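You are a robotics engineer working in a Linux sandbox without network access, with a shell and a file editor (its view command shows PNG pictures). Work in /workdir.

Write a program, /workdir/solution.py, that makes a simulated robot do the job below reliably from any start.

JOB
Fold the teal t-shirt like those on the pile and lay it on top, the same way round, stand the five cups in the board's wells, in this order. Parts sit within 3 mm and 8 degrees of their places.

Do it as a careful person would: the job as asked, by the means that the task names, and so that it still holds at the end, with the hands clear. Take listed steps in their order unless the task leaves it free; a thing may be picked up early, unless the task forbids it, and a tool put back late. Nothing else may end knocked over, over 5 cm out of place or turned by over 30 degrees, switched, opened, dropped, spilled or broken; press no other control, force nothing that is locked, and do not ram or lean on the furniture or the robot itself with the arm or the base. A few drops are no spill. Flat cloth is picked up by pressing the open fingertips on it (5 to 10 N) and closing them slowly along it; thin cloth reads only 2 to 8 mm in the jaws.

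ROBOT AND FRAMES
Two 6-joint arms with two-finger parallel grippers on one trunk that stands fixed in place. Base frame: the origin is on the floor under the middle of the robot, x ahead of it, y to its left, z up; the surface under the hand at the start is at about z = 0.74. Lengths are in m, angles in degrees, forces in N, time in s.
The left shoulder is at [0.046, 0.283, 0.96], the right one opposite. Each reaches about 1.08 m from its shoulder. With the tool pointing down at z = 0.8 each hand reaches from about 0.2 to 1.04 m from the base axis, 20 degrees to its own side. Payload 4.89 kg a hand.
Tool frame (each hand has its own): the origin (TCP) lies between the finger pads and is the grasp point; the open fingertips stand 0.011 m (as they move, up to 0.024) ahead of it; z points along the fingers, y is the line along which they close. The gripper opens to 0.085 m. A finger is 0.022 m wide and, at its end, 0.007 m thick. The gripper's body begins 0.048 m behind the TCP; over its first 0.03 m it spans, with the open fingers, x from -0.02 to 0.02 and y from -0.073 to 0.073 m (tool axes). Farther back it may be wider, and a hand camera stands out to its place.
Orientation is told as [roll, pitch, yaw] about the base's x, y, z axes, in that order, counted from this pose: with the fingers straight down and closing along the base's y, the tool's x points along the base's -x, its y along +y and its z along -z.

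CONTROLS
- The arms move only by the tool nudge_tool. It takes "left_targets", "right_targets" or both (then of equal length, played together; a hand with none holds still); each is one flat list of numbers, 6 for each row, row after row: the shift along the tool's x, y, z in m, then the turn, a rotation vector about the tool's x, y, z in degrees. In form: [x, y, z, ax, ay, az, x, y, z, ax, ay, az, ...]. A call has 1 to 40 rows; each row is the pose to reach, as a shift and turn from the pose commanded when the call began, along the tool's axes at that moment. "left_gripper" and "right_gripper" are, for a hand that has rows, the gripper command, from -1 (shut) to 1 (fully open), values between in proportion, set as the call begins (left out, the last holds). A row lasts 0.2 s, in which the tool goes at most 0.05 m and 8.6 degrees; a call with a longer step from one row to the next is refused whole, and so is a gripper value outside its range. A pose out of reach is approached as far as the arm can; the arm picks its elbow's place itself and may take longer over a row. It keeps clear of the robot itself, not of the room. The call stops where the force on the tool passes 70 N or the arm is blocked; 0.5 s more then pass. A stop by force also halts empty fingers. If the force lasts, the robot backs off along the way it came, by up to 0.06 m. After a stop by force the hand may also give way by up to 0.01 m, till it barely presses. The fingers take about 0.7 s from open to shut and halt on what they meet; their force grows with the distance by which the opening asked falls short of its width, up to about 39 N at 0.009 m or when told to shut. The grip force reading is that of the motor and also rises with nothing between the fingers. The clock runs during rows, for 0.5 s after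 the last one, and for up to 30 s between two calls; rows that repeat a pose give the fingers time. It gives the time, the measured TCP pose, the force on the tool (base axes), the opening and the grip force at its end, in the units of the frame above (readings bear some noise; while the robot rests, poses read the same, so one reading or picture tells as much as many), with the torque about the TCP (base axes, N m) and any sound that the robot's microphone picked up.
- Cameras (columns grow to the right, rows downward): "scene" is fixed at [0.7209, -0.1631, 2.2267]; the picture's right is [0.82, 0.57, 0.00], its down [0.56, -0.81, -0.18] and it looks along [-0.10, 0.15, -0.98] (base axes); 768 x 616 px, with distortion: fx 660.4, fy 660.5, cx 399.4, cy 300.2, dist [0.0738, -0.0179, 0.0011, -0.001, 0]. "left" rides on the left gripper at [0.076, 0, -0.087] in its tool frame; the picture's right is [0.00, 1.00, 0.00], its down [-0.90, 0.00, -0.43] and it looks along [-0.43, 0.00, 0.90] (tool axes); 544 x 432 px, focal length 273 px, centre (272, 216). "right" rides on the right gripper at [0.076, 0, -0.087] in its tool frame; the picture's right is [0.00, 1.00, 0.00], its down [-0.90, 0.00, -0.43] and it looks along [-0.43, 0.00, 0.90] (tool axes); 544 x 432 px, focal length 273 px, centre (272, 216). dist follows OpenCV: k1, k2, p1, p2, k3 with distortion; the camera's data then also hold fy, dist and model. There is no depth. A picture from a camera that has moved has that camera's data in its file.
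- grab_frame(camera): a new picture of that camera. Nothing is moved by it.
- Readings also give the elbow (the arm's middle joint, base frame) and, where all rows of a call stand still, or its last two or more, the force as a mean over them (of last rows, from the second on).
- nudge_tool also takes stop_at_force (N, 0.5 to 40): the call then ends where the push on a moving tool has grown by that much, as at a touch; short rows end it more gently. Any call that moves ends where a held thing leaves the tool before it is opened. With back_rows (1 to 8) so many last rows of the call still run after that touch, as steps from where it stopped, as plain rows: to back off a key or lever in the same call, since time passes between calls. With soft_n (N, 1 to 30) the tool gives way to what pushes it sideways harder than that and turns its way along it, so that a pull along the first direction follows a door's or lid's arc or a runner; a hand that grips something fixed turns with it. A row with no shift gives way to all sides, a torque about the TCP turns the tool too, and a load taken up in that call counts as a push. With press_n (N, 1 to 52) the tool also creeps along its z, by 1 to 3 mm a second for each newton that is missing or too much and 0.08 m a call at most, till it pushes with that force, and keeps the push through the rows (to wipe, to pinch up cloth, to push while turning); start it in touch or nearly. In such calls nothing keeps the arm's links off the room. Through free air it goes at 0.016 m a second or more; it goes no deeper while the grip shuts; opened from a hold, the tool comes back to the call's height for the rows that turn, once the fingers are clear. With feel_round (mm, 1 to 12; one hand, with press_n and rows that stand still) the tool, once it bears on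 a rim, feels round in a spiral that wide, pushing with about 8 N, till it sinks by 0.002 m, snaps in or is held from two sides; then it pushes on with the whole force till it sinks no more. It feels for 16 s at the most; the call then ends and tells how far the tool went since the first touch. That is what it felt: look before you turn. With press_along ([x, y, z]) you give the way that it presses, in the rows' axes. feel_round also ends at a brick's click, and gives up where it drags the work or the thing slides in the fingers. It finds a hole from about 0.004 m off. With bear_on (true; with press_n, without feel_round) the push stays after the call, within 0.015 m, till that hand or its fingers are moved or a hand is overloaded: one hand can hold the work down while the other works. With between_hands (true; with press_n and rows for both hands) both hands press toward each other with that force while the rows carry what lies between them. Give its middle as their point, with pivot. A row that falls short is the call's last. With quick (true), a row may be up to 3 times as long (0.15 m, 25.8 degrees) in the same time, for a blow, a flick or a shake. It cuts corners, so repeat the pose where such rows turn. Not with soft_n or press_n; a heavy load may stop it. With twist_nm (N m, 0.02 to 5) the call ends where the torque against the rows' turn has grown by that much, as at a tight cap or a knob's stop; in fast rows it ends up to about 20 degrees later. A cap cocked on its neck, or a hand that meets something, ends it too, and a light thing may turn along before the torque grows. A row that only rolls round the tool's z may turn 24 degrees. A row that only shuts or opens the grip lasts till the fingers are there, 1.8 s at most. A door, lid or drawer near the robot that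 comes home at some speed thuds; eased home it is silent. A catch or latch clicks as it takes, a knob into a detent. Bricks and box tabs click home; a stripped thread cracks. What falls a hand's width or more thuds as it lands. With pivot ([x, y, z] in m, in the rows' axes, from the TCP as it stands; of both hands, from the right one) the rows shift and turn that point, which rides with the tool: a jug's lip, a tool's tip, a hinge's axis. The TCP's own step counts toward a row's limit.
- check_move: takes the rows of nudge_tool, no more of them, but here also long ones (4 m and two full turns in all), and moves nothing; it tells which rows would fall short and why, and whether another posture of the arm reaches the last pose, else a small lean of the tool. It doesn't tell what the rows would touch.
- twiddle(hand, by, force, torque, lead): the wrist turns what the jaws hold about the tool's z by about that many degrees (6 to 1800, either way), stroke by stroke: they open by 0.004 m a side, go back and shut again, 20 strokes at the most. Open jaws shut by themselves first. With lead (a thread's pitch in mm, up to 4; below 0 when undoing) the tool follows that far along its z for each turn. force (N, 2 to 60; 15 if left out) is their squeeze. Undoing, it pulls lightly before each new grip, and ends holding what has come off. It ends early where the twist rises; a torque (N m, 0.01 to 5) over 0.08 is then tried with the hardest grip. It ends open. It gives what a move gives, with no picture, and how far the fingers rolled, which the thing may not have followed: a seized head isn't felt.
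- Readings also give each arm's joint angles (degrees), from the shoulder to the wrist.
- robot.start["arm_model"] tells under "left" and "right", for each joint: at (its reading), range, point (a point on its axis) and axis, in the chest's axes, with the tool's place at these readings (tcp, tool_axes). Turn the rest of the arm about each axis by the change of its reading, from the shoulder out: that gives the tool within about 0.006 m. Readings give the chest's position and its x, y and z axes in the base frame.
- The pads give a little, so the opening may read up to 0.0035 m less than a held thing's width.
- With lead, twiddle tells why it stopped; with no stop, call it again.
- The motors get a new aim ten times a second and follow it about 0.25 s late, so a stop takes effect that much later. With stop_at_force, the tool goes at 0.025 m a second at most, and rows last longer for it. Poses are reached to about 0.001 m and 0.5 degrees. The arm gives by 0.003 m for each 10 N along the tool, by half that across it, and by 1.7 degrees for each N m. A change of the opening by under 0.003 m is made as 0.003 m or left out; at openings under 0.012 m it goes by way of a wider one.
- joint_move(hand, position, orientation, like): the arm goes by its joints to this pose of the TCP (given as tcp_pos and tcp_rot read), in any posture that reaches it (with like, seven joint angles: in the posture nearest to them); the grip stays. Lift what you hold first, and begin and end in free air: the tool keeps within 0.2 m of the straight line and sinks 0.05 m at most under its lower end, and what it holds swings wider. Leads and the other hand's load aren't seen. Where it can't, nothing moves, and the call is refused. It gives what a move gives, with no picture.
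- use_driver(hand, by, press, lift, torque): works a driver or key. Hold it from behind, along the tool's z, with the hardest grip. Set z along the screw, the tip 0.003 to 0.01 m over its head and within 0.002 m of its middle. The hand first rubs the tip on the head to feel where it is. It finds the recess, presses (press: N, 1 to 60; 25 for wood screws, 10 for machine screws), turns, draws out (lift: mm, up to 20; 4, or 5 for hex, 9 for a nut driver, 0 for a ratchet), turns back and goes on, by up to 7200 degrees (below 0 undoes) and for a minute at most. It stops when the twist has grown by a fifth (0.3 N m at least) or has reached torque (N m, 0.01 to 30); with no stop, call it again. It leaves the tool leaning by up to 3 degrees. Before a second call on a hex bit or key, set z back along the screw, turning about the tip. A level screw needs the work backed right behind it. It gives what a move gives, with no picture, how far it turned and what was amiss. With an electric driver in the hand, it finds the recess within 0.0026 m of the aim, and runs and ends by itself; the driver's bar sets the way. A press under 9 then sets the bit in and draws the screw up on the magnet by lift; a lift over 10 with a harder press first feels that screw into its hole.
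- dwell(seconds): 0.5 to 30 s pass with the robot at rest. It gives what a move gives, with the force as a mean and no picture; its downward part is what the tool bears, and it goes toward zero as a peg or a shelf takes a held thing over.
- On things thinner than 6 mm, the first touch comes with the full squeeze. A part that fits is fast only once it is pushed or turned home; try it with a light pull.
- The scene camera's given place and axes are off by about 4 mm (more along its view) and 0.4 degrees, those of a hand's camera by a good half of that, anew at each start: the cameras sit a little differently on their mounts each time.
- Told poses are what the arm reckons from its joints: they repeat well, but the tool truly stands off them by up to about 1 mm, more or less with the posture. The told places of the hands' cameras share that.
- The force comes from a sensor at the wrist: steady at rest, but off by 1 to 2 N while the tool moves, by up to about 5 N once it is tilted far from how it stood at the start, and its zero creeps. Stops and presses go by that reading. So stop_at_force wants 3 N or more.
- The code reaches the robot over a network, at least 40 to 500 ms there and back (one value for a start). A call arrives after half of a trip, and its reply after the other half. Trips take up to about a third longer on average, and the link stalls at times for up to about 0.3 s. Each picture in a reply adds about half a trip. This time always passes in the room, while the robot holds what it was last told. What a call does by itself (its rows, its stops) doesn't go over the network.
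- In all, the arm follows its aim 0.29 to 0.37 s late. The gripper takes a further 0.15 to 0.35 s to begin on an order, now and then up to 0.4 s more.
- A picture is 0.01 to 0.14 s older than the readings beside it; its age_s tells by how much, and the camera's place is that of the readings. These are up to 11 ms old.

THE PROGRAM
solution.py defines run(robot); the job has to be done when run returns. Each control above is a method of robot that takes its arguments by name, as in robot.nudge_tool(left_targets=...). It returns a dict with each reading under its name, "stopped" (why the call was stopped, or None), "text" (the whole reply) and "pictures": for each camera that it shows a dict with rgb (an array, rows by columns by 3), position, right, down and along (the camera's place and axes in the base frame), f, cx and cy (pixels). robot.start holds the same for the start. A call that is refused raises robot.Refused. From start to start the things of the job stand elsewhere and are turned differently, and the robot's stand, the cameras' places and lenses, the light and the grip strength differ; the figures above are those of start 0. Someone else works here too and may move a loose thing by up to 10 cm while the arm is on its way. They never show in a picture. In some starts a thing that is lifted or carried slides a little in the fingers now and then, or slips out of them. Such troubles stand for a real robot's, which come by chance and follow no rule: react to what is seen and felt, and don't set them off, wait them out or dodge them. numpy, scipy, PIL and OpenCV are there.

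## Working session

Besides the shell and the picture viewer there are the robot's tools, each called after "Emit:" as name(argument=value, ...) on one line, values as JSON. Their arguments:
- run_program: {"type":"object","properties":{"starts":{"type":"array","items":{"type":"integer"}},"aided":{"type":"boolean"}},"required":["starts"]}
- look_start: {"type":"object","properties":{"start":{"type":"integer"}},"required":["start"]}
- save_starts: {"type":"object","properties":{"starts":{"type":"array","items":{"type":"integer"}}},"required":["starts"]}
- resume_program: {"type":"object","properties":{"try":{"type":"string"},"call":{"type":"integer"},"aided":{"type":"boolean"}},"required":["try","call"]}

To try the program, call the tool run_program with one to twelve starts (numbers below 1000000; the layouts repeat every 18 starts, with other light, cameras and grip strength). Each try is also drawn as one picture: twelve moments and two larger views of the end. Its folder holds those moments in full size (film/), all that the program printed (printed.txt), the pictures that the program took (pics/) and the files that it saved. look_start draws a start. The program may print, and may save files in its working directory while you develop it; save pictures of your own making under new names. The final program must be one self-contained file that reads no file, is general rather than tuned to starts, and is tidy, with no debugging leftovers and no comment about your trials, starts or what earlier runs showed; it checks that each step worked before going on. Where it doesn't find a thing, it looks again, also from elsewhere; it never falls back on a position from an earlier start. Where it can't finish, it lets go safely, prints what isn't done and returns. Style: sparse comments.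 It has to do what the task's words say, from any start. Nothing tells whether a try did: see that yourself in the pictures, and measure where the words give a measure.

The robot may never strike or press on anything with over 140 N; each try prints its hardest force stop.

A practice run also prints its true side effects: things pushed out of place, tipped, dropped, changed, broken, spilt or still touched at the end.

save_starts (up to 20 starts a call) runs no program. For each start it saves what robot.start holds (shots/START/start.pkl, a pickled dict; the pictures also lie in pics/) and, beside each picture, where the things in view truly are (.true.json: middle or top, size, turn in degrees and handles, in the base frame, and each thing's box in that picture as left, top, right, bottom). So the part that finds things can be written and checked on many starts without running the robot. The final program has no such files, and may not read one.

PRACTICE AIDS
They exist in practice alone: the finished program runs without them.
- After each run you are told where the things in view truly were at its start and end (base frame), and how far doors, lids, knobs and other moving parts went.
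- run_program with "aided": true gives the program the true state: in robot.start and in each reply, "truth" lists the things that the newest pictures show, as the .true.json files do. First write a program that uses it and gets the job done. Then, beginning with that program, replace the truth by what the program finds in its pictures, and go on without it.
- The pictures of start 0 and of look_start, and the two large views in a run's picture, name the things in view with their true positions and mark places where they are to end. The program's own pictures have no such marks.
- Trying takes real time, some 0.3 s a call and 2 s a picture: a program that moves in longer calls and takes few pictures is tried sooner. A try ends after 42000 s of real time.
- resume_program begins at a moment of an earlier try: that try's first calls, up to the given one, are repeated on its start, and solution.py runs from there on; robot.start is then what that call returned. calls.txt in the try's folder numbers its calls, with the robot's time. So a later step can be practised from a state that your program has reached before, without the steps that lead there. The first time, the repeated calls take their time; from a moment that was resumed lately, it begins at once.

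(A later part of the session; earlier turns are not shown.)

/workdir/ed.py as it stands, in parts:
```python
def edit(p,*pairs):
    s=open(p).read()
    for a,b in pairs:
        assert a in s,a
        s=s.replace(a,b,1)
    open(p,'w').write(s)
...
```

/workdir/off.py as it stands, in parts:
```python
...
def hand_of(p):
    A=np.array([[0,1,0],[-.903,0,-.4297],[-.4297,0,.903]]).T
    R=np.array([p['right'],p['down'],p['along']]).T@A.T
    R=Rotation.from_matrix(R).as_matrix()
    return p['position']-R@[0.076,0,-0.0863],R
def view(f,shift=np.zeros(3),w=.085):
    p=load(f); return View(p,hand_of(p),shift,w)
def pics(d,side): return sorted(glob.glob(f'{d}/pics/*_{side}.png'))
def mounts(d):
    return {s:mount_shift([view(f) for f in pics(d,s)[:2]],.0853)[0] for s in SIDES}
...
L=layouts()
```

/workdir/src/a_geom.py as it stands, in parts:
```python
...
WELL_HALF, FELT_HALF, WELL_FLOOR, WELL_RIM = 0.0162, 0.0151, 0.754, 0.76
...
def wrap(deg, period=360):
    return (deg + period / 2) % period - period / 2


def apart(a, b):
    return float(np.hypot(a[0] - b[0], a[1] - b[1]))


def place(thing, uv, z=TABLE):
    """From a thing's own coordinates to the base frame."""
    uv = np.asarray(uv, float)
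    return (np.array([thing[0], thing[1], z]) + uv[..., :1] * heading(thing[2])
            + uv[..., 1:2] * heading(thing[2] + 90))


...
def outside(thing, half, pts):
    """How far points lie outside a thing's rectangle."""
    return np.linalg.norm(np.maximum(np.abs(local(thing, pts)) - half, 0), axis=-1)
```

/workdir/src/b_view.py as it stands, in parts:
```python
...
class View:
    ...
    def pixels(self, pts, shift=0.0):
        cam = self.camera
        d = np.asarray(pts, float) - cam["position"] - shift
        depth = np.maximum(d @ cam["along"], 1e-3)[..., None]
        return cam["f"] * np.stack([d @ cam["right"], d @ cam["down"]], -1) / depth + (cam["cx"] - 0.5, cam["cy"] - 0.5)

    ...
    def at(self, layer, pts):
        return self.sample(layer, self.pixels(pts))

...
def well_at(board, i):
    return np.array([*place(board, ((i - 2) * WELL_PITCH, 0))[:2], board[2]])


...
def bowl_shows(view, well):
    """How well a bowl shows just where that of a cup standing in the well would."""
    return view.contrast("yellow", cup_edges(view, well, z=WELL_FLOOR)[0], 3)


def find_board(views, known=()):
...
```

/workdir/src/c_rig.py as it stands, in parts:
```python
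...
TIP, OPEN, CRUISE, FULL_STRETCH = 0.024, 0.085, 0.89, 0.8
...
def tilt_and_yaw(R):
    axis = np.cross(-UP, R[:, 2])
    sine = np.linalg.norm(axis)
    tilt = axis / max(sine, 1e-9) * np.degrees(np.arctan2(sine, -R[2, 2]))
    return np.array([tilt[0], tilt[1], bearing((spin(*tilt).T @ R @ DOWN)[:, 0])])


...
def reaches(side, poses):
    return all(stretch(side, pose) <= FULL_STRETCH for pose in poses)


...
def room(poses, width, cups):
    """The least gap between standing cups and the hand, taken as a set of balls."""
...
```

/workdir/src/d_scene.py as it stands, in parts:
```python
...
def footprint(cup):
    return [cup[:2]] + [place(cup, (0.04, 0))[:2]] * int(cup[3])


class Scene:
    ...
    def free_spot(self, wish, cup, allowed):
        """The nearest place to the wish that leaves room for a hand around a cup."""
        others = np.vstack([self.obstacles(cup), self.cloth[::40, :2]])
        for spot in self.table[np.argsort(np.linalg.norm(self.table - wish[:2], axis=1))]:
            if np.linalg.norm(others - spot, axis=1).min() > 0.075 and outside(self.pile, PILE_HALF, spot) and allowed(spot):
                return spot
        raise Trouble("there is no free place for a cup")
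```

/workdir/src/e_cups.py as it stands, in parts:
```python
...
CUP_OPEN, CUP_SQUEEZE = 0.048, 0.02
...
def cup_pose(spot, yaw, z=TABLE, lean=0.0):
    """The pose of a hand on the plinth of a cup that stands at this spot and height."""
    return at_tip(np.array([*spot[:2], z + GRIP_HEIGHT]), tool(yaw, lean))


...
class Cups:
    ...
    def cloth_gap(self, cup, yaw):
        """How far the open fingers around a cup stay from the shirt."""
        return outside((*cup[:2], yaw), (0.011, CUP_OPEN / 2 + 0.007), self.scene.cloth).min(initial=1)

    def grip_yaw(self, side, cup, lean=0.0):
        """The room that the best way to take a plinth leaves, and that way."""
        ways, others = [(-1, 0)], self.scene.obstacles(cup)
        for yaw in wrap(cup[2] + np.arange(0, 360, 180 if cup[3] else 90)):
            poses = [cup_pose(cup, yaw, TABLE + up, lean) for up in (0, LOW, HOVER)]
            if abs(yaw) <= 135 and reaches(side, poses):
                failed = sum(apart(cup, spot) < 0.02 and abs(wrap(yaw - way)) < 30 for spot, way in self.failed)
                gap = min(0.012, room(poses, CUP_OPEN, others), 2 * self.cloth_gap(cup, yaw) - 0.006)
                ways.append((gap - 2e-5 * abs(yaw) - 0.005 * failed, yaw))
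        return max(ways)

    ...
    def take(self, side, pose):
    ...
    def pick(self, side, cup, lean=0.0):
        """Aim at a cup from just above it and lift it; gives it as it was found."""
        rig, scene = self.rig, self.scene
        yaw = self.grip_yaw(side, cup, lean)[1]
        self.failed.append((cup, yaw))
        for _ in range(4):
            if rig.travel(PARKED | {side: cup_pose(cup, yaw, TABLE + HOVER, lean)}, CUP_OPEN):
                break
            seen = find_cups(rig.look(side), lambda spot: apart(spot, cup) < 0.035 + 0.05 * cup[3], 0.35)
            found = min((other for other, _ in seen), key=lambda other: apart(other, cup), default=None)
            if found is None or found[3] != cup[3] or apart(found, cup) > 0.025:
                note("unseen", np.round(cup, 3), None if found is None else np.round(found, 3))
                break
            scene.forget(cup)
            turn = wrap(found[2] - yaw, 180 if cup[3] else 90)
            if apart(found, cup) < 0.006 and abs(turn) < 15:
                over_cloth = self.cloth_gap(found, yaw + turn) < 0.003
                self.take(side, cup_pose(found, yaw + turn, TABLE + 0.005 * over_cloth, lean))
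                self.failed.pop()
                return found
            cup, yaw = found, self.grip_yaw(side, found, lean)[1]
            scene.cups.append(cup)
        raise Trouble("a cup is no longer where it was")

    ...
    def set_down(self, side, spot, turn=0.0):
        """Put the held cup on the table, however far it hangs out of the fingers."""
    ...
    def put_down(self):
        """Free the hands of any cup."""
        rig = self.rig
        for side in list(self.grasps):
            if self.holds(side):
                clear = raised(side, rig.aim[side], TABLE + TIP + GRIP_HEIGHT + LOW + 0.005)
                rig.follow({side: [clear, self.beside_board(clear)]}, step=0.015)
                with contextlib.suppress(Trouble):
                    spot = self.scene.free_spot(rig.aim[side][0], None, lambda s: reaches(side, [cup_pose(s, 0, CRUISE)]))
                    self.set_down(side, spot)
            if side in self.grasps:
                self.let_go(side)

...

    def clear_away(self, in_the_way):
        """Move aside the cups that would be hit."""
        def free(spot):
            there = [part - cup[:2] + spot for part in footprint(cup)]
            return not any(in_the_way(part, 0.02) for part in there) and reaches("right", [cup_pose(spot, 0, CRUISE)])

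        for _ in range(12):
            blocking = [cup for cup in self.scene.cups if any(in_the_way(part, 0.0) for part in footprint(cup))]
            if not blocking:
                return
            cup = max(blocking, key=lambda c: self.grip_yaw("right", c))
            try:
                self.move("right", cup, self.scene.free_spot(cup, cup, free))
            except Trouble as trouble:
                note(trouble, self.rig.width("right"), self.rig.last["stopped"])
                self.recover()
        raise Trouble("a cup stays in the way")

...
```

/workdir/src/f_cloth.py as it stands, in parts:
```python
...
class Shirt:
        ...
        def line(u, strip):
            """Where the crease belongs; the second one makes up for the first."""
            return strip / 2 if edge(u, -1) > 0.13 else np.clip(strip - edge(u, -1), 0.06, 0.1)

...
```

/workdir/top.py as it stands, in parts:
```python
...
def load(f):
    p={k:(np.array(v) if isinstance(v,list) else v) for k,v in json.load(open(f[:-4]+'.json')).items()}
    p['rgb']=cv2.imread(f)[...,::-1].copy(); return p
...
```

```bash
cd /workdir && cat src/f_cloth.py src/g_main.py
```

```text
# The shirt

SLEEVE_INSET, SLEEVE_RUN, SLEEVE_WIPE = 0.024, 0.108, 0.045
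SHOULDER_U, HEM_U, STRIP_SHOULDER, STRIP_HEM = 0.08, 0.38, 0.158, 0.172
SIDE_OPEN, SIDE_SHORT, SIDE_WIPE = 0.028, 0.066, 0.04
END_GRIP, END_V, END_OPEN, END_HEIGHT, END_WIPE, HALF_LONGER = 0.02, 0.066, 0.044, 0.015, 0.04, 0.042
EDGE_OPEN, CARRY_GRIP = 0.038, 0.045
PUSH_LEAN, STROKE, HEM_LIMIT, NECK_LIMIT = 10, 0.065, 0.88, 0.53
# (u, lean, yaw at the end), from the steepest hand to the one that reaches farthest
HEM_GRIPS = [(0.405, 20, 0), (0.405, 26, 10), (0.405, 32, 10), (0.395, 36, 15), (0.38, 40, 20), (0.36, 44, 25)]
LIFT = [(0.024, 0.05, 16), (0.064, 0.13, 16), (0.124, 0.21, 25), (0.144, 0.295, 35)]
LAY = [(0.12, 0.26, 55), (0.19, 0.245, 70), (0.19, 0.2, 70), (0.17, 0.16, 66), (0.12, 0.11, 57), (0.06, 0.055, 50),
       (0.03, 0.03, 45), (0.012, 0.016, 45)]


def crosswise(side, yaw, pitch, lean):
    """A hand that closes along the yaw, points inward by lean and ahead by pitch."""
    return spin(z=yaw) @ spin(y=-pitch) @ tool(-90 * SIDES[side], lean)


def arc(start, end, height, turned, count=10):
    """The poses that carry a fingertip over an arch; start is (tip, tool axes)."""
    tip = start[0]
    return [at_tip(tip + (end - tip) * (1 - np.cos(np.pi * t)) / 2 + height * np.sin(np.pi * t) * UP,
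                   blend(start, (tip, turned), t)[1]) for t in np.linspace(0, 1, count + 1)[1:]]


def carrying(frame, z, steps):
    """Both hands' poses on the fold's edge, for steps of (distance along the frame, height, pitch)."""
    paths = {side: [] for side in SIDES}
    for (u, up, pitch), (side, m) in itertools.product(steps, SIDES.items()):
        R = crosswise(side, frame[2], pitch, 30)
        paths[side].append((place(frame, (u, m * (CARRY_GRIP + 0.004)), z + up) - TIP * R[:, 2], R))
    return paths


def laying(pile):
    return carrying((*place(pile, (-PILE_HALF[0], 0))[:2], pile[2]), PILE_TOP, LAY)


def swung(pile, way, turn):
    """The pile after it has gone so far to its left along a bend."""
    return np.array([*(place(pile, (0, 0)) + way * heading(pile[2] + 90 + turn / 2))[:2], pile[2] + turn])


def pushing(pile, way, turn, lean):
    """The right hand's poses and opening that swing the pile with both fingertips on its side."""
    side = "right" if way > 0 else "left"
    stations = [(0, 0.02)] + [(t, 0) for t in np.linspace(0, 1, 9)] + [(1, 0.02)]
    for pitch, width in ((0, 0.06), (6, 0.06), (12, 0.055), (16, 0.045), (20, 0.038), (23, 0.033)):
        poses = []
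        for t, gap in stations:
            there = swung(pile, t * way, t * turn)
            R = crosswise(side, there[2] + 3 * SIDES[side], pitch, lean)
            uv = 0.003 + 0.0005 * pitch + 0.008 * np.radians(turn) / way, SIDES[side] * (PILE_HALF[1] + 0.011 + gap)
            poses.append(at_tip(place(there, uv, TABLE + 0.002 + (width / 2 + 0.007) * abs(R[2, 1])), R))
        if reaches("right", poses):
            return poses, width
    return None


def plan_push(pile):
    """The shortest swing (way, turn) that brings the pile's far end within both hands' reach."""
    for way, bend in itertools.product(np.arange(0, 0.28, 0.01), (0, 60, 110, 160, 210, -60)):
        if all(reaches(side, path) for side, path in laying(swung(pile, way, bend * way)).items()):
            if not way:
                return 0, 0
            way, turn = way + 0.01, bend * (way + 0.01)
            if pushing(pile, way, turn, 0) and pushing(swung(pile, way, turn), -way, -turn, PUSH_LEAN):
                return way, turn
    raise Trouble("the pile is out of reach")


def plan_return(pile, home):
    def miss(swing):
        there = swung(pile, *swing)
        return np.hypot(apart(there, home), wrap(there[2] - home[2]) / 600)
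    return min(((way, bend * way) for way in np.arange(-0.3, 0.1, 0.004) for bend in range(-210, 211, 30)), key=miss)


class Shirt:
    def __init__(self, rig, scene, cups):
        self.rig, self.scene, self.cups = rig, scene, cups
        self.frame, self.outline, self.view, self.rim = scene.shirt, SHIRT, None, None

    def look(self, u, distance, z):
        """The points that the shirt covers, seen from above the given place on its axis."""
        pile = self.scene.pile
        for back in (0, 0.06, 0.12):
            spot = place(self.frame, (u - back, 0))
            self.view = self.rig.look_at("left", spot, distance, self.frame[2])
            self.view.hide("teal", [place(pile, box(*np.add(PILE_HALF, 0.004)), h) for h in (TABLE, PILE_TOP)])
            self.scene.cloth, self.rim = cloth_points(self.view, spot, z)
            if self.view.pixels(self.scene.cloth + z * UP)[:, 1].min() > 3:
                break
        return self.scene.cloth

    def make_room(self, paths, width):
        poses = [pose for path in paths.values() for pose in path]
        self.cups.clear_away(lambda cup, margin: room(poses, width, cup) < 0.004 + margin)

    def holds(self, sides):
        return all(self.rig.width(side) > 0.001 for side in sides)

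    def press(self, grips, width):
        """Set the open fingertips on the cloth at each (tip, tool axes); gives the options that keep the push."""
        rig = self.rig
        poses = {side: at_tip(*grip) for side, grip in grips.items()}
        self.make_room({side: [pose] for side, pose in poses.items()}, width)
        if rig.travel(PARKED | {side: moved(pose, 0.075 * UP) for side, pose in poses.items()}, width):
            return None
        changes = [change(self.view, rig.look(side), "teal", tip) for side, (tip, _) in grips.items()]
        zero = np.array([rig.force(side)[2] for side in grips])
        if max(changes) > 0.25 or rig.go({side: moved(pose, 0.009 * UP) for side, pose in poses.items()}):
            note("change", np.round(changes, 2), rig.last["stopped"])
            return None
        push = dict(press_n=7.5 + zero.mean(), press_along=unit(sum(-R[2] for _, R in grips.values())).tolist())
        rig.go(poses, **push)
        for _ in range(3):
            if min([rig.force(side)[2] for side in grips] - zero) > 5:
                break
            rig.shift(grips, np.zeros(3), hold=2, **push)
        return push

    def pinch(self, grips, width):
        push = self.press(grips, width)
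        if push:
            self.rig.shift(grips, np.zeros(3), grip=0, **push)
            if self.holds(grips):
                return True
            note("MISSED", [self.rig.width(side) for side in grips], [round(float(self.rig.force(side)[2]), 1) for side in grips])
            self.rig.shift(grips, 0.003 * UP, grip=width + 0.01, hold=1)
        return False

    def release(self, wipes, width):
        """Open the fingers a little and draw each hand off the cloth."""
        self.rig.grip(wipes, width)
        self.rig.go({side: moved(self.rig.aim[side], wipe) for side, wipe in wipes.items()}, step=0.012)

    def swing(self, m, uv, run, yaws, lean):
        """The grip, the arch's end, its height and the turned tool that fold a point inward."""
        ahead = spin(z=self.frame[2])
        tip = place(self.frame, (uv[0], m * uv[1]), TABLE + 0.002)
        turned = ahead @ tool(m * yaws[1], lean)
        return (tip, ahead @ tool(m * yaws[0], lean)), tip + ahead @ (0, -m * run, 0.012), 0.35 * run + 0.003, turned

    def sleeve_swing(self, m, points):
        uv = local(self.frame, points) * (1, m)
        tip = max(uv[uv[:, 0] < 0.3], key=lambda p: p[1])
        if tip[1] < 0.215 or tip[0] > 0.15:
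            return {}
        grip = tip - SLEEVE_INSET * heading(105)[:2]
        return {list(SIDES)[m < 0]: self.swing(m, grip, SLEEVE_RUN, (0, 0), 0)}

    def side_swings(self, m, points):
        """What each hand has to fold in on one side: the hem for the near arm, the shoulder for the other."""
        hem_hand, shoulder_hand = list(SIDES)[::m]
        uv = local(self.frame, points) * (1, m)

        def edge(u, sign=1):
            return np.max(sign * uv[np.abs(uv[:, 0] - u) < 0.01, 1], initial=0)

        def line(u, strip):
            """Where the crease belongs; the second one makes up for the first."""
            return strip / 2 if edge(u, -1) > 0.13 else np.clip(strip - edge(u, -1), 0.06, 0.1)

        def wide(u):
            return edge(u) > 0.12 and edge(u) + edge(u, -1) > 0.21

        def over(u, v, crease, *tilt):
            return self.swing(m, (u, v - 0.017), 2 * (v - crease) - SIDE_SHORT, *tilt)

        swings = {}
        note("w", m, [[round(float(x), 3) for x in (edge(u) + edge(u, -1), line(u, s) + edge(u, -1))] for u, s in ((SHOULDER_U, STRIP_SHOULDER), (0.38, STRIP_HEM))], top_z())
        if wide(SHOULDER_U):
            swings[shoulder_hand] = over(SHOULDER_U, edge(SHOULDER_U), line(SHOULDER_U, STRIP_SHOULDER), (10, -10), 35)
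        if wide(HEM_U):
            for u, lean, yaw in HEM_GRIPS:
                swings[hem_hand] = over(u, edge(HEM_U), line(HEM_U, STRIP_HEM), (0, -yaw), lean)
                grip, end, _, turned = swings[hem_hand]
                if reaches(hem_hand, [moved(at_tip(*grip), 0.075 * UP), at_tip(end - (0, SIDE_WIPE * m, 0), turned)]):
                    break
        return swings

    def tow(self):
        """How far to draw the shirt to the left, to leave room for the fingers and for the pile."""
        scene = self.scene
        pushed = swung(scene.pile, *plan_push(scene.pile))
        far = min(0.45, HEM_LIMIT + 0.02 - self.frame[0])
        for tow in np.arange(0, 0.12, 0.005):
            hem = place(self.frame, [(u, tow - 0.1665) for u in (0.3, 0.36, 0.42)])
            package = place(self.frame, [(far - u, tow - 0.095) for u in (0, 0.04, 0.08, 0.12)])
            sleeve = place(self.frame, SHIRT[5:8] + (0, tow + 0.012))
            roomy = outside(scene.pile, PILE_HALF, hem).min() > 0.025 and outside(pushed, PILE_HALF, package).min() > 0.025
            if roomy or scene.board is not None and outside(scene.board, BOARD_HALF, sleeve).min() < 0.015:
                break
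        return tow

    def locate(self, m=0):
        """Find the shirt again by its last outline, but for the side m that may have been folded since."""
        points = self.look(0.19, 0.58, TABLE + 0.004)
        guess = search(evidence([self.view], "teal", TABLE + 0.004), self.outline, self.frame[2] + np.arange(-36, 37, 3),
                       box(1, 1) - (0, 0.94 * m))
        kept = np.flatnonzero(m * self.outline[:, 1] < 0.055)
        self.frame = fit_outline([self.view], "teal", self.outline, guess, TABLE + 0.004, kept)[0]
        note("f", np.round(self.frame, 3), top_z())
        if m:
            self.outline = local(self.frame, self.rim)
        return points

    def draw_near(self):
        """Slide a shirt that lies far out toward the robot, to bring its hem within easy reach."""
        way = np.clip(self.frame[0] - NECK_LIMIT, 0, 0.05) * heading(self.frame[2])
        if np.linalg.norm(way) > 0.02:
            cloth = self.locate()
            swept = np.vstack([cloth, cloth - way])[:, :2]
            self.cups.clear_away(lambda cup, margin: np.linalg.norm(swept - cup[:2], axis=1).min() < 0.035 + margin)
            push = self.press({side: (place(self.frame, (0.05, 0.1 * m), TABLE + 0.002), crosswise(side, self.frame[2], 0, 0))
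                               for side, m in SIDES.items()}, 0.02)
            if push and not self.rig.shift(SIDES, -way, step=0.008, hold=1, **push):
                self.frame = self.frame - way

    def turn_over(self, swings, wipe, tow):
        rig, left = self.rig, heading(self.frame[2] + 90)
        if self.pinch({side: swing[0] for side, swing in swings.items()}, SIDE_OPEN):
            if tow > 0.005:
                rig.shift(swings, 0.006 * UP + tow * left, step=0.012)
            rig.follow({side: [moved(pose, tow * left) for pose in arc(*swing)] for side, swing in swings.items()})
            if not self.holds(swings) or rig.last["stopped"]: note("LOST", [rig.width(side) for side in swings], rig.last["stopped"])
            self.frame = self.frame + tow * left
            inward = {side: heading(bearing(end - grip[0])) for side, (grip, end, *_) in swings.items()}
            self.release({side: wipe * way for side, way in inward.items()}, 0.02)

    def fold_sides(self):
        self.draw_near()
        points = self.locate()
        folds = (self.sleeve_swing, SLEEVE_WIPE), (self.side_swings, SIDE_WIPE)
        for (plan, wipe), m in itertools.product(folds, (1, -1)):
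            for attempt in itertools.count():
                swings = plan(m, points)
                if not swings:
                    break
                if attempt == 3:
                    raise Trouble("the shirt's sides are not folded in")
                self.turn_over(swings, wipe, self.tow() if m > 0 and len(swings) == 2 else 0)
                points = self.locate(m)
        return points

    def fold_in_half(self, points):
        rig = self.rig
        for attempt in range(4):
            self.frame, length, _ = squared(points, self.frame)
            note("strip", np.round(self.frame, 3), round(length, 3), round(_, 3), top_z())
            if length < 0.3:
                return
            ahead = heading(self.frame[2])
            tow = max(0, place(self.frame, (length, 0))[0] - HEM_LIMIT) * ahead
            depth = END_GRIP + 0.006 * attempt
            grips = {side: (place(self.frame, (depth, END_V * m), TABLE + 0.004), crosswise(side, self.frame[2], 0, 20))
                     for side, m in SIDES.items()}
            if self.pinch(grips, END_OPEN):
                rig.shift(grips, 0.012 * UP - tow, step=0.025)
                run = (length + HALF_LONGER - 2 * depth - END_OPEN / 2) * ahead + END_HEIGHT * UP
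                rig.follow({side: arc((tip - tow, R), tip - tow + run, 0.13, R, 14) for side, (tip, R) in grips.items()})
                note("halved", [rig.width(side) for side in grips], rig.last["stopped"])
                self.frame = self.frame - tow
                self.release({side: END_WIPE * ahead for side in grips}, 0.022)
            points = self.look(0.19, 0.58, TABLE + 0.008)
        raise Trouble("the shirt is not folded in half")

    def lay_on_pile(self):
        rig, scene = self.rig, self.scene
        lay = laying(scene.pile)
        self.make_room(lay, 0.022)
        for _ in range(3):
            self.frame, length, width = squared(self.look(0.05, 0.4, TABLE + 0.012), self.frame)
            note("package", np.round(self.frame, 3), round(length, 3), round(width, 3))
            if length > 0.29 or width > 0.24:
                raise Trouble("the folded shirt has come apart")
            grips = {side: (place(self.frame, (EDGE_OPEN / 2 - 0.005, m * CARRY_GRIP), TABLE + 0.011),
                            crosswise(side, self.frame[2], 16, 30)) for side, m in SIDES.items()}
            if self.pinch(grips, EDGE_OPEN):
                break
        else:
            raise Trouble("the folded shirt could not be picked up")
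        stopped = (rig.follow(carrying(self.frame, TABLE + 0.002, LIFT))
                   or rig.follow({side: path[:3] for side, path in lay.items()})
                   or rig.follow({side: path[3:] for side, path in lay.items()}, step=0.03))
        held = self.holds(SIDES)
        note("laid", [rig.width(side) for side in SIDES], stopped)
        self.release({side: 0.015 * UP - 0.035 * heading(scene.pile[2]) for side in SIDES}, 0.022)
        if stopped or not held:
            raise Trouble("the shirt was lost on its way to the pile")
        view = rig.look_at("right", scene.pile, 0.4, scene.pile[2])
        note("overhang", round(outside(scene.pile, PILE_HALF, cloth_points(view, scene.pile, PILE_TOP)[1]).max(), 3))
        if outside(scene.pile, PILE_HALF, cloth_points(view, scene.pile, PILE_TOP)[1]).max() > 0.05:
            raise Trouble("the shirt hangs over the pile's edge")

    def push_pile(self, way, turn, lean):
        """Push the pile one short stroke along a swing."""
        rig, pile = self.rig, self.scene.pile
        share = 1 / np.ceil(abs(way) / STROKE)
        plan = pushing(pile, share * way, share * turn, lean)
        if plan is None:
            raise Trouble("the pile cannot be pushed")
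        poses, width = plan
        sweep = [swung(pile, t * way, t * turn) for t in np.linspace(0, 1, 9)]
        self.cups.clear_away(lambda cup, margin: min(outside(there, PILE_HALF, cup) for there in sweep) < 0.035 + margin
                             or room(poses, width, cup) < 0.004 + margin)
        rig.travel(PARKED | {"right": raised("right", poses[0], poses[0][0][2] + 0.08)}, width)
        if not rig.follow({"right": [moved(poses[0], 0.03 * UP), poses[0]]}, step=0.005, stop_at_force=6):
            rig.follow({"right": poses[1:]}, step=0.005, stop_at_force=25)
        self.scene.pile = swung(pile, share * way, share * turn)
        note("push", round(way, 3), round(turn), width, rig.last["stopped"], np.round(self.scene.pile, 3))

    def fetch_pile(self):
        for _ in range(8):
            way, turn = plan_push(self.scene.pile)
            if not way:
                return
            self.push_pile(way, turn, 0)
            self.scene.find_pile()
            note("pile", np.round(self.scene.pile, 3))
        raise Trouble("the pile is out of reach")

    def return_pile(self, home):
        for _ in range(7):
            way, turn = plan_return(self.scene.pile, home)
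            if abs(way) < 0.018:
                break
            self.push_pile(way, turn, PUSH_LEAN)
            self.scene.find_pile(PILE_TOP + 0.015)
            note("pile", np.round(self.scene.pile, 3))
        if apart(self.scene.pile, home) > 0.045:
            raise Trouble("the pile is not back in its place")

    def fold(self):
        """A pile beyond the left hand's reach is pushed nearer for the laying, and back afterwards."""
        self.fold_in_half(self.fold_sides())
        self.scene.find_pile()
        home = self.scene.pile
        try:
            self.fetch_pile()
            self.lay_on_pile()
            self.scene.cloth = np.zeros((0, 3))
        finally:
            self.return_pile(home)


def run(robot):
    rig = Rig(robot)
    scene = Scene(rig)
    cups = Cups(rig, scene)
    try:
        scene.survey()
    except (Trouble, robot.Refused) as trouble:
        print(f"The shirt is not folded and the cups are not placed: {trouble}.")
        return
    for step, work in (("folding the shirt onto the pile", Shirt(rig, scene, cups).fold),
                       ("standing the cups in the wells", cups.fill_wells)):
        try:
            work()
        except (Trouble, robot.Refused) as trouble:
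            print(f"Not done: {step}; {trouble}.")
            cups.put_down()
            rig.grip(SIDES, CUP_OPEN)
    rig.park(*SIDES)
```

```bash
cd /workdir && cat > e_fix.py <<'EOF'
from ed import edit
edit("src/e_cups.py",
('''        """How far the open fingers around a cup stay from the shirt."""
        return outside((*cup[:2], yaw), (0.011, CUP_OPEN / 2 + 0.007), self.scene.cloth).min(initial=1)
''','''        """How far the space between the open fingers around a cup stays from the shirt."""
        return outside((*cup[:2], yaw), (0.011, CUP_OPEN / 2), self.scene.cloth).min(initial=1)
'''),
("2 * self.cloth_gap(cup, yaw) - 0.006)", "1.5 * self.cloth_gap(cup, yaw) - 0.006)"),
("self.cloth_gap(found, yaw + turn) < 0.003", "self.cloth_gap(found, yaw + turn) < 0.001"),
('''            cup = max(blocking, key=lambda c: self.grip_yaw("right", c))
''','''            cup = self.first_to_go(max(blocking, key=lambda c: self.grip_yaw("right", c)))
'''),
('''    def clear_away(self, in_the_way):
''','''    def first_to_go(self, cup):
        """The cup itself, or a neighbour that stands where a finger has to go and is easier to take."""
        hand = [cup_pose(cup, self.grip_yaw("right", cup)[1])]
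        hindering = [other for other in self.scene.cups if room(hand, CUP_OPEN, np.array(footprint(other))) < 0.001]
        return max([cup] + hindering, key=lambda c: self.grip_yaw("right", c)[0])

    def clear_away(self, in_the_way):
'''),
('''                    spot = self.scene.free_spot(rig.aim[side][0], None, lambda s: reaches(side, [cup_pose(s, 0, CRUISE)]))
                    self.set_down(side, spot)
''','''                    self.set_down(side, self.scene.free_spot(
                        rig.aim[side][0], None, lambda spot: reaches(side, [cup_pose(spot, 0, CRUISE)])))
'''))
EOF
python3 e_fix.py; rm e_fix.py; cat ed.py; cat t25.py; cat dev/note.py dev/t_full.py dev/var.py dev/t_cups.py; ls runs | tail -30
```

```text
def edit(p,*pairs):
    s=open(p).read()
    for a,b in pairs:
        assert a in s,a
        s=s.replace(a,b,1)
    open(p,'w').write(s)
def between(p,a,b):
    s=open(p).read(); i=s.index(a); return s[i:s.index(b,i)]
from off import *
B={11:(.865,.461,-3),1:(.714,.39,-52),2:(.794,.436,-55),6:(.776,.404,43),8:(.725,.406,-61),9:(.77,.364,8),10:(.74,.323,-10),12:(.77,.452,16),14:(.825,.417,-46),15:(.721,.438,-58),17:(.585,.277,7),7:(.853,.529,-21),0:(.689,.433,17),3:(.67,.46,-60),4:(.753,.46,8),5:(.749,.432,-82),13:(.792,.492,-47)}
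spots=np.array(list(itertools.product((-0.007,0,0.007),repeat=2)))
for d in sorted(glob.glob('runs/028*')+glob.glob('runs/03[34]*')):
    n=int(d.split('start')[1]); b=np.array(B.get(n%18,(0,0,0)),float)
    if d.endswith('034_start245'): continue
    M=mounts(d); S=[]; E=[]; O=[]
    for f in pics(d,'left'):
        p=load(f); h=hand_of(p); yaw=tilt_and_yaw(h[1])[2]
        a=p['along']-0.257*p['down']; c=p['position']+a*(0.74-p['position'][2])/a[2]
        if abs(h[0][2]-.853)<.006 and abs(wrap(yaw-b[2]))<4 and outside(b,BOARD_HALF,h[0])<.01 and n!=218:
            v=view(f,M['left'],.048); tip=h[0]+TIP*h[1][:,2]; S.append(np.sort(v.at('felt',place(np.array([*tip[:2],b[2]]),spots,WELL_FLOOR)))[2])
        elif apart(c,b)<.06 and abs(np.linalg.norm(c-p['position'])-.3)<.02:
            v=view(f,M['left']); bb=find_board([v],[b])[0]
            for i in range(5):
                w=well_at(bb,i); x=np.sort(v.at('felt',place(w,spots,WELL_FLOOR)))[2]; (E if x>.25 else O).append((x,bowl_shows(v,w)))
    E,O=np.array(E+[(9,-9)]),np.array(O+[(-9,9)])
    print(n,'S%.2f E %.2f b%.2f O %.2f b%.2f'%(min(S,default=9),E[:,0].min(),E[:,1].max(),O[:,0].max(),O[:,1].min()),end=' | ',flush=True)


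import os, time, re
T0 = time.time()
START = int(re.findall(r"start(\d+)", os.getcwd())[-1]) if "start" in os.getcwd() else -1
RIG = []; QUIET = {'f', 'push', 'pile', 'halved', 'w', 'strip', 'package', 'laid', 'V', 'overhang'}
def note(*a):
    open('notes.txt','a').write(' '.join(str(x) for x in a)+'\n')
    if str(a[0]) in QUIET: return
    print(f"[{RIG[0].last['time_s'] if RIG else 0:.0f}s {time.time()-T0:.0f}w]", *[str(x)[:110] for x in a], flush=True)
def truth_of(reply, name):
    return [t for t in reply.get("truth", []) if t["name"] == name]
TRUTH = []
def top_z():
    return TRUTH[-1] if TRUTH else None
def spy(robot):
    grab = robot.grab_frame
    class R:
        def __getattr__(s, k): return getattr(robot, k)
        def grab_frame(s, **k):
            r = grab(**k)
            TRUTH.extend(t.get("top_z") for t in truth_of(r, "teal t-shirt"))
            return r
    return R()
VARIANTS = {}
STOP_AFTER = "all"
def run(robot):
    robot = spy(robot)
    rig = Rig(robot); RIG.append(rig)
    scene = Scene(rig)
    scene.survey()
    globals().update(VARIANTS.get(START, {}))
    if START in VARIANTS: note('V', VARIANTS.get(START))
    cups = Cups(rig, scene)
    shirt = Shirt(rig, scene, cups)
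    try:
        if STOP_AFTER == "sides":
            shirt.fold_sides(); return
        if STOP_AFTER == "half":
            shirt.fold_in_half(shirt.fold_sides()); return
        shirt.fold()
    except Trouble as t:
        note("TROUBLE", t)
        cups.put_down(); rig.grip(SIDES, CUP_OPEN)
    if STOP_AFTER == "all":
        try:
            cups.fill_wells()
        except Trouble as t:
            note("TROUBLE", t)
    rig.look_at("right", scene.pile, 0.36, scene.pile[2])
    p = scene.pile
    rig.travel({"right": (place(p, (0, -0.24), 0.85), tool(p[2] + 90, 35))})
    robot.grab_frame(camera="right"); print(top_z())
STOP_AFTER = "all"

TOPPLE = {}
def run(robot):
    rig = Rig(robot); RIG.append(rig)
    scene = Scene(rig)
    scene.survey()
    cups = Cups(rig, scene)
    scene.middle = scene.shirt[:2] + (-0.015, 0.17)
    free = scene.free_spot
    scene.cloth = np.repeat(place(scene.shirt, [(u, v) for u in np.arange(0.07, 0.44, 0.02) for v in np.arange(-0.15, 0.151, 0.02)]), 40, 0)
    scene.free_spot = lambda wish, cup, allowed: wish if wish is scene.middle else free(wish, cup, allowed)
    try:
        if START in TOPPLE:
            c = max(scene.cups, key=lambda c: cups.grip_yaw("right", c))
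            cups.pick("right", c); rig.go({"right": (rig.aim["right"][0] + 0.01 * UP, tool(tilt_and_yaw(rig.aim["right"][1])[2], 40))})
            cups.let_go("right"); cups.recover()
        cups.fill_wells()
    except Trouble as t:
        note("TROUBLE", t)
    rig.park(*SIDES)
032_start201
032_start202
032_start203
032_start209
032_start211
033_start209
033_start217
033_start218
033_start222
033_start223
033_start224
033_start225
033_start226
033_start228
033_start230
033_start231
033_start233
034_start241
034_start245
034_start254
034_start259
034_start270
034_start273
034_start274
034_start275
034_start283
034_start284
034_start287
034_start299
035_start245
```

```bash
cd /workdir && cat lay.py mont.py; ls runs/034_start245 runs/034_start254; df -h /workdir | tail -1; nproc
```

```text
import json,glob,numpy as np
def layouts():
    L={}
    for k in range(18):
        d=glob.glob(f'/workdir/runs/01[34]_start{18+k}')[0]
        T=json.load(open(d+'/truth.json'))
        def uniq(name):
            out=[]
            for t in T:
                if t['name']==name and all(np.linalg.norm(np.subtract(t['centre'],o['centre']))>0.004 for o in out): out.append(t)
            return out
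        top=max(uniq('folded teal t-shirt'),key=lambda t:t['centre'][2])
        b=uniq('prize board')[0]
        L[k]=dict(dir=d,neck=np.array(uniq('teal t-shirt')[0]['neck']),pile=np.array(top['centre']),pile_az=top['yaw']+90,board=np.array(b['centre']),board_az=b['yaw']+90,cups=[(np.array(c['centre']),c['yaw']) for c in uniq('prize cup')])
    return L
if __name__=='__main__':
    import cv2
    ims=[]
    for k,l in layouts().items():
        s=330; im=np.full((int(.85*s),int(1.4*s*.75),3),255,np.uint8)
        s=s*.75; im=np.full((int(.85*s),int(1.4*s),3),255,np.uint8)
        px=lambda p:(int((0.7-p[1])*s),int((1.2-p[0])*s))
        def poly(c,az,pts,col):
            a=np.radians(az); e=np.array([np.cos(a),np.sin(a)]); n=np.array([-e[1],e[0]])
            cv2.polylines(im,[np.array([px(c[:2]+u*e+v*n) for u,v in pts])],True,col,1,cv2.LINE_AA)
        h=[(-.02,.052),(.02,.14),(.088,.254),(.178,.2),(.162,.166),(.435,.166)]
        poly(l['neck'],0,h+[(u,-v) for u,v in h[::-1]],(128,128,0))
        poly(l['pile'],l['pile_az'],[(.114,.094),(.114,-.094),(-.114,-.094),(-.114,.094)],(128,128,0))
        poly(l['board'],l['board_az'],[(.137,.027),(.137,-.027),(-.137,-.027),(-.137,.027)],(0,0,200))
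        for c,y in l['cups']: poly(c,y,[(.015,.015),(.015,-.015),(-.015,-.015),(-.015,.015)],(0,0,0))
        cv2.circle(im,px([.06,.42]),int(1.09*s),(255,0,0),1); cv2.circle(im,px([.06,-.42]),int(1.09*s),(0,180,0),1)
        a=np.radians(l['pile_az']); e=np.array([np.cos(a),np.sin(a)]); n=np.array([-e[1],e[0]])
        q=l['pile'][:2]+.085*e+.047*n; cv2.circle(im,px(q),3,(255,0,0),-1)
        d=np.linalg.norm(q-[.06,.42])-1.09; d0=np.linalg.norm(l['pile'][:2]-.10*e+.047*n-[.06,.42])-1.09
        cv2.putText(im,f'{k} d={d:.3f} end={d0:.3f}',(2,12),0,.45,(0,0,0),1); ims.append(im)
    cv2.imwrite('v/b.jpg',np.vstack([np.hstack(ims[i:i+3]) for i in range(0,18,3)]),[1,90])
import sys,cv2,numpy as np,glob
# usage: mont.py out cols height files...
out,cols,h=sys.argv[1],int(sys.argv[2]),int(sys.argv[3])
fs=[]
for a in sys.argv[4:]: fs+=sorted(glob.glob(a))
ims=[]
for f in fs:
    im=cv2.imread(f); im=cv2.resize(im,(int(h*1.255),h),interpolation=cv2.INTER_AREA) if abs(im.shape[1]/im.shape[0]-1.255)<.05 else cv2.resize(im,(int(h*im.shape[1]/im.shape[0]),h),interpolation=cv2.INTER_AREA)
    p=f.split('/'); cv2.putText(im,(p[1].split('_')[-1]+' ' if len(p)>2 else '')+p[-1][:-4],(4,14),0,0.5,(0,255,255),1); ims.append(im)
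W=max(i.shape[1] for i in ims)
ims=[np.pad(i,((0,0),(0,W-i.shape[1]),(0,0))) for i in ims]
while len(ims)%cols: ims.append(np.zeros_like(ims[0]))
cv2.imwrite(out,np.vstack([np.hstack(ims[i:i+cols]) for i in range(0,len(ims),cols)]),[1,90])
runs/034_start245:
calls.txt
film
film.png
pics
printed.txt
solution.py

runs/034_start254:
calls.txt
film
film.png
pics
printed.txt
solution.py
/dev/vda        252G  2.7G   79G   4% /
2
```

```bash
cd /workdir && ls runs/034_start254/film; ls runs/034_start254/pics | tail -5; cat off.py; python3 -c "
import cv2;print(cv2.imread('runs/034_start254/film.png').shape)"
```

```text
00_0s.png
01_24s.png
02_50s.png
03_86s.png
04_112s.png
05_143s.png
06_187s.png
07_234s.png
08_298s.png
09_413s.png
10_520s.png
11_625s.png
393_left.png
401_left.json
401_left.png
409_left.json
409_left.png
# offline helpers: replay the survey on saved pictures
import sys,time,glob,os
from top import load
from lay import layouts
for f in sorted(glob.glob('/workdir/src/[a-f]_*.py')): exec(open(f).read())
note=lambda *a:None
def hand_of(p):
    A=np.array([[0,1,0],[-.903,0,-.4297],[-.4297,0,.903]]).T
    R=np.array([p['right'],p['down'],p['along']]).T@A.T
    R=Rotation.from_matrix(R).as_matrix()
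    return p['position']-R@[0.076,0,-0.0863],R
def view(f,shift=np.zeros(3),w=.085):
    p=load(f); return View(p,hand_of(p),shift,w)
def pics(d,side): return sorted(glob.glob(f'{d}/pics/*_{side}.png'))
def mounts(d):
    return {s:mount_shift([view(f) for f in pics(d,s)[:2]],.0853)[0] for s in SIDES}
def survey_views(d):
    M=mounts(d)
    return [view(pics(d,s)[i],M[s]) for i in (2,3) for s in SIDES],M
L=layouts()
(1000, 1280, 3)
```

View /workdir/runs/034_start254/film.png

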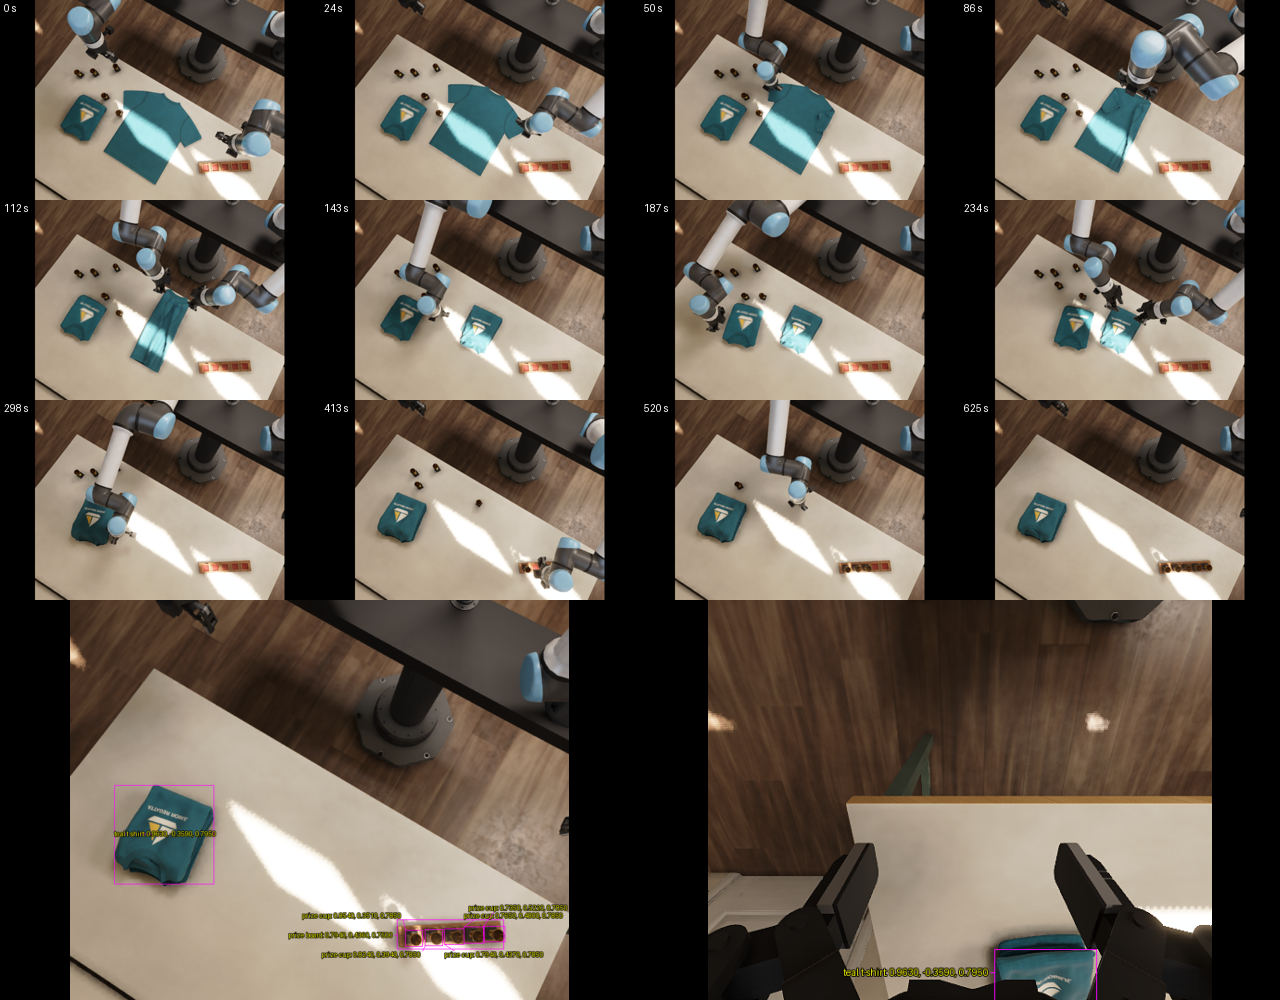

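```bash
cd /workdir && cat > endv.py <<'EOF'
# usage: endv.py dirs...  -> v/end.jpg : last right-camera view of the pile, rectified, plus the end crop of the scene film
import sys
from off import *
ims=[]
for d in sys.argv[1:]:
    n=int(d.split('start')[1]); l=L[n%18]; pile=np.array([*l['pile'][:2],l['pile_az']])
    best=None
    for f in pics(d,'right')[::-1]:
        p=load(f); a=p['along']-0.257*p['down']; c=p['position']+a*(0.74-p['position'][2])/a[2]
        yaw=tilt_and_yaw(hand_of(p)[1])[2]
        if apart(c,pile)<0.07 and abs(np.linalg.norm(c-p['position'])-.4)<.04 and abs(wrap(yaw-pile[2]))<25: best=f;break
    if best is None: print('none',d); continue
    v=view(best); p=load(best)
    us=np.arange(.16,-.16,-.001); vs=np.arange(.14,-.14,-.001)
    uv=np.stack(np.meshgrid(us,vs,indexing='ij'),-1)
    px=v.pixels(place(pile,uv,0.80)).astype(np.float32)
    im=cv2.remap(p['rgb'][...,::-1].copy(),px[...,0],px[...,1],cv2.INTER_LINEAR)
    cv2.rectangle(im,(140-95,160-115),(140+95,160+115),(0,255,255),1)
    cv2.putText(im,f"{n} {os.path.basename(best)[:3]}",(3,14),0,.5,(0,0,255),1)
    ims.append(im)
while len(ims)%5 and len(ims)%4 and len(ims)%6: ims.append(np.zeros_like(ims[0]))
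c=5 if len(ims)%5==0 else 4 if len(ims)%4==0 else 6
cv2.imwrite('v/end.jpg',np.vstack([np.hstack(ims[i:i+c]) for i in range(0,len(ims),c)]),[1,92])
EOF
python3 endv.py runs/034_start{254,259,270,273,274,275,283,284,287,299}
```

```text
(no output)
```

View /workdir/v/end.jpg

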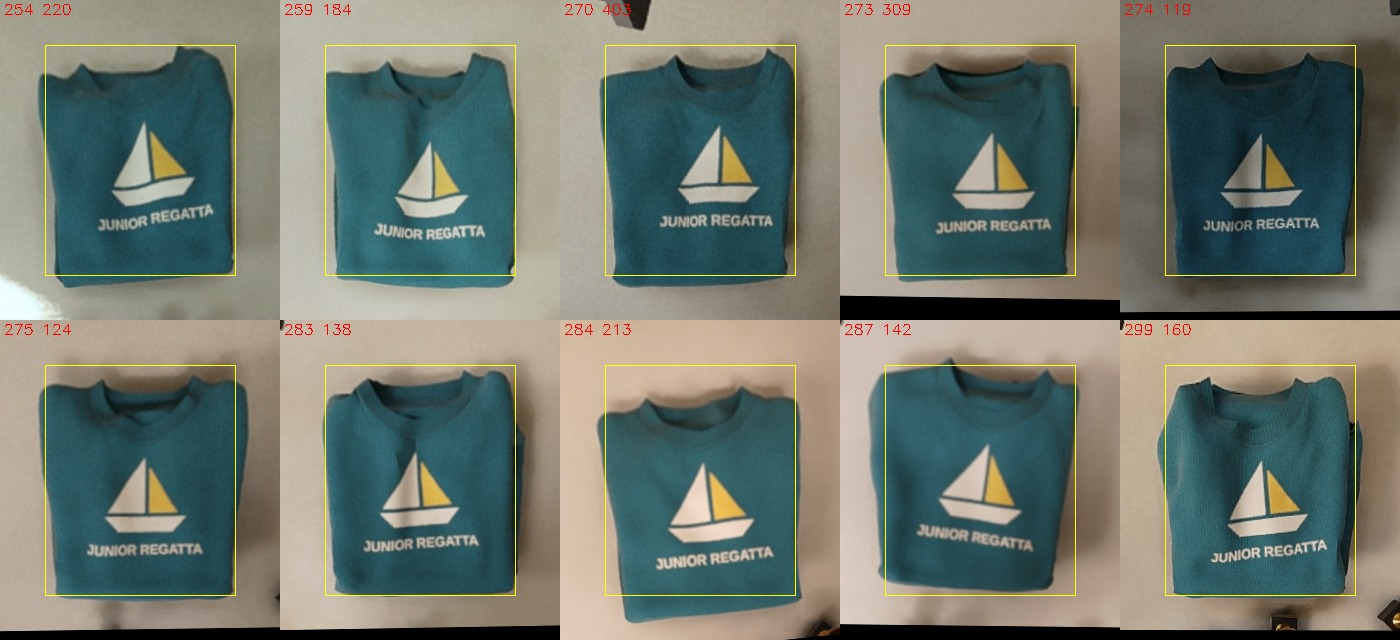

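```bash
cd /workdir && cat > t27.py <<'EOF'
from off import *
import pickle
B={11:(.865,.461,-3),1:(.714,.39,-52),2:(.794,.436,-55),6:(.776,.404,43),8:(.725,.406,-61),9:(.77,.364,8),10:(.74,.323,-10),12:(.77,.452,16),14:(.825,.417,-46),15:(.721,.438,-58),17:(.585,.277,7),7:(.853,.529,-21),0:(.689,.433,17),3:(.67,.46,-60),4:(.753,.46,8),5:(.749,.432,-82),13:(.792,.492,-47)}
spots=np.array(list(itertools.product((-0.007,0,0.007),repeat=2)))
R=[]
for d in sorted(glob.glob('runs/028*')+glob.glob('runs/03[34]*')):
    n=int(d.split('start')[1]); b=np.array(B.get(n%18,(0,0,0)),float)
    if d.endswith('034_start245'): continue
    M=mounts(d)
    for f in pics(d,'left'):
        p=load(f); h=hand_of(p); yaw=tilt_and_yaw(h[1])[2]
        a=p['along']-0.257*p['down']; c=p['position']+a*(0.74-p['position'][2])/a[2]
        if apart(c,b)<.06 and abs(np.linalg.norm(c-p['position'])-.3)<.02:
            v=view(f,M['left']); bb=find_board([v],[b])[0]
            for i in range(5):
                w=well_at(bb,i); x=np.sort(v.at('felt',place(w,spots,WELL_FLOOR)))
                R.append((n,f,i,x[2],x[4],bowl_shows(v,w)))
pickle.dump(R,open('v/felt.pkl','wb'))
import matplotlib; matplotlib.use('Agg'); import matplotlib.pyplot as plt
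A=np.array([r[3:] for r in R]); plt.figure(figsize=(7,5)); plt.scatter(A[:,0],A[:,2],s=6,c=['r' if r[0]==241 else 'b' for r in R]); plt.xlabel('felt'); plt.ylabel('bowl'); plt.grid(); plt.savefig('v/a.png')
EOF
timeout 560 python3 t27.py 2>&1 | tail -3
```

```text
    import matplotlib; matplotlib.use('Agg'); import matplotlib.pyplot as plt
    ^^^^^^^^^^^^^^^^^
ModuleNotFoundError: No module named 'matplotlib'
```

```bash
cd /workdir && python3 - <<'EOF'
import pickle,numpy as np,cv2
R=pickle.load(open('v/felt.pkl','rb'))
im=np.full((500,800,3),255,np.uint8)
px=lambda x,y:(int(200+x*400),int(400-y*450))
for x in np.arange(-.5,1.5,.25): cv2.line(im,px(x,-.3),px(x,1),(220,220,220)); cv2.putText(im,f'{x:.2f}',(px(x,0)[0],495),0,.4,(0,0,0))
for y in np.arange(-.2,1,.1): cv2.line(im,px(-.5,y),px(1.5,y),(220,220,220)); cv2.putText(im,f'{y:.1f}',(0,px(0,y)[1]),0,.4,(0,0,0))
for r in R:
    if np.isfinite(r[3]): cv2.circle(im,px(r[3],r[5]),2,(0,0,255) if r[0]==241 else (255,0,0),-1)
cv2.imwrite('v/a.png',im); print(len(R))
EOF
```

```text
1245
```

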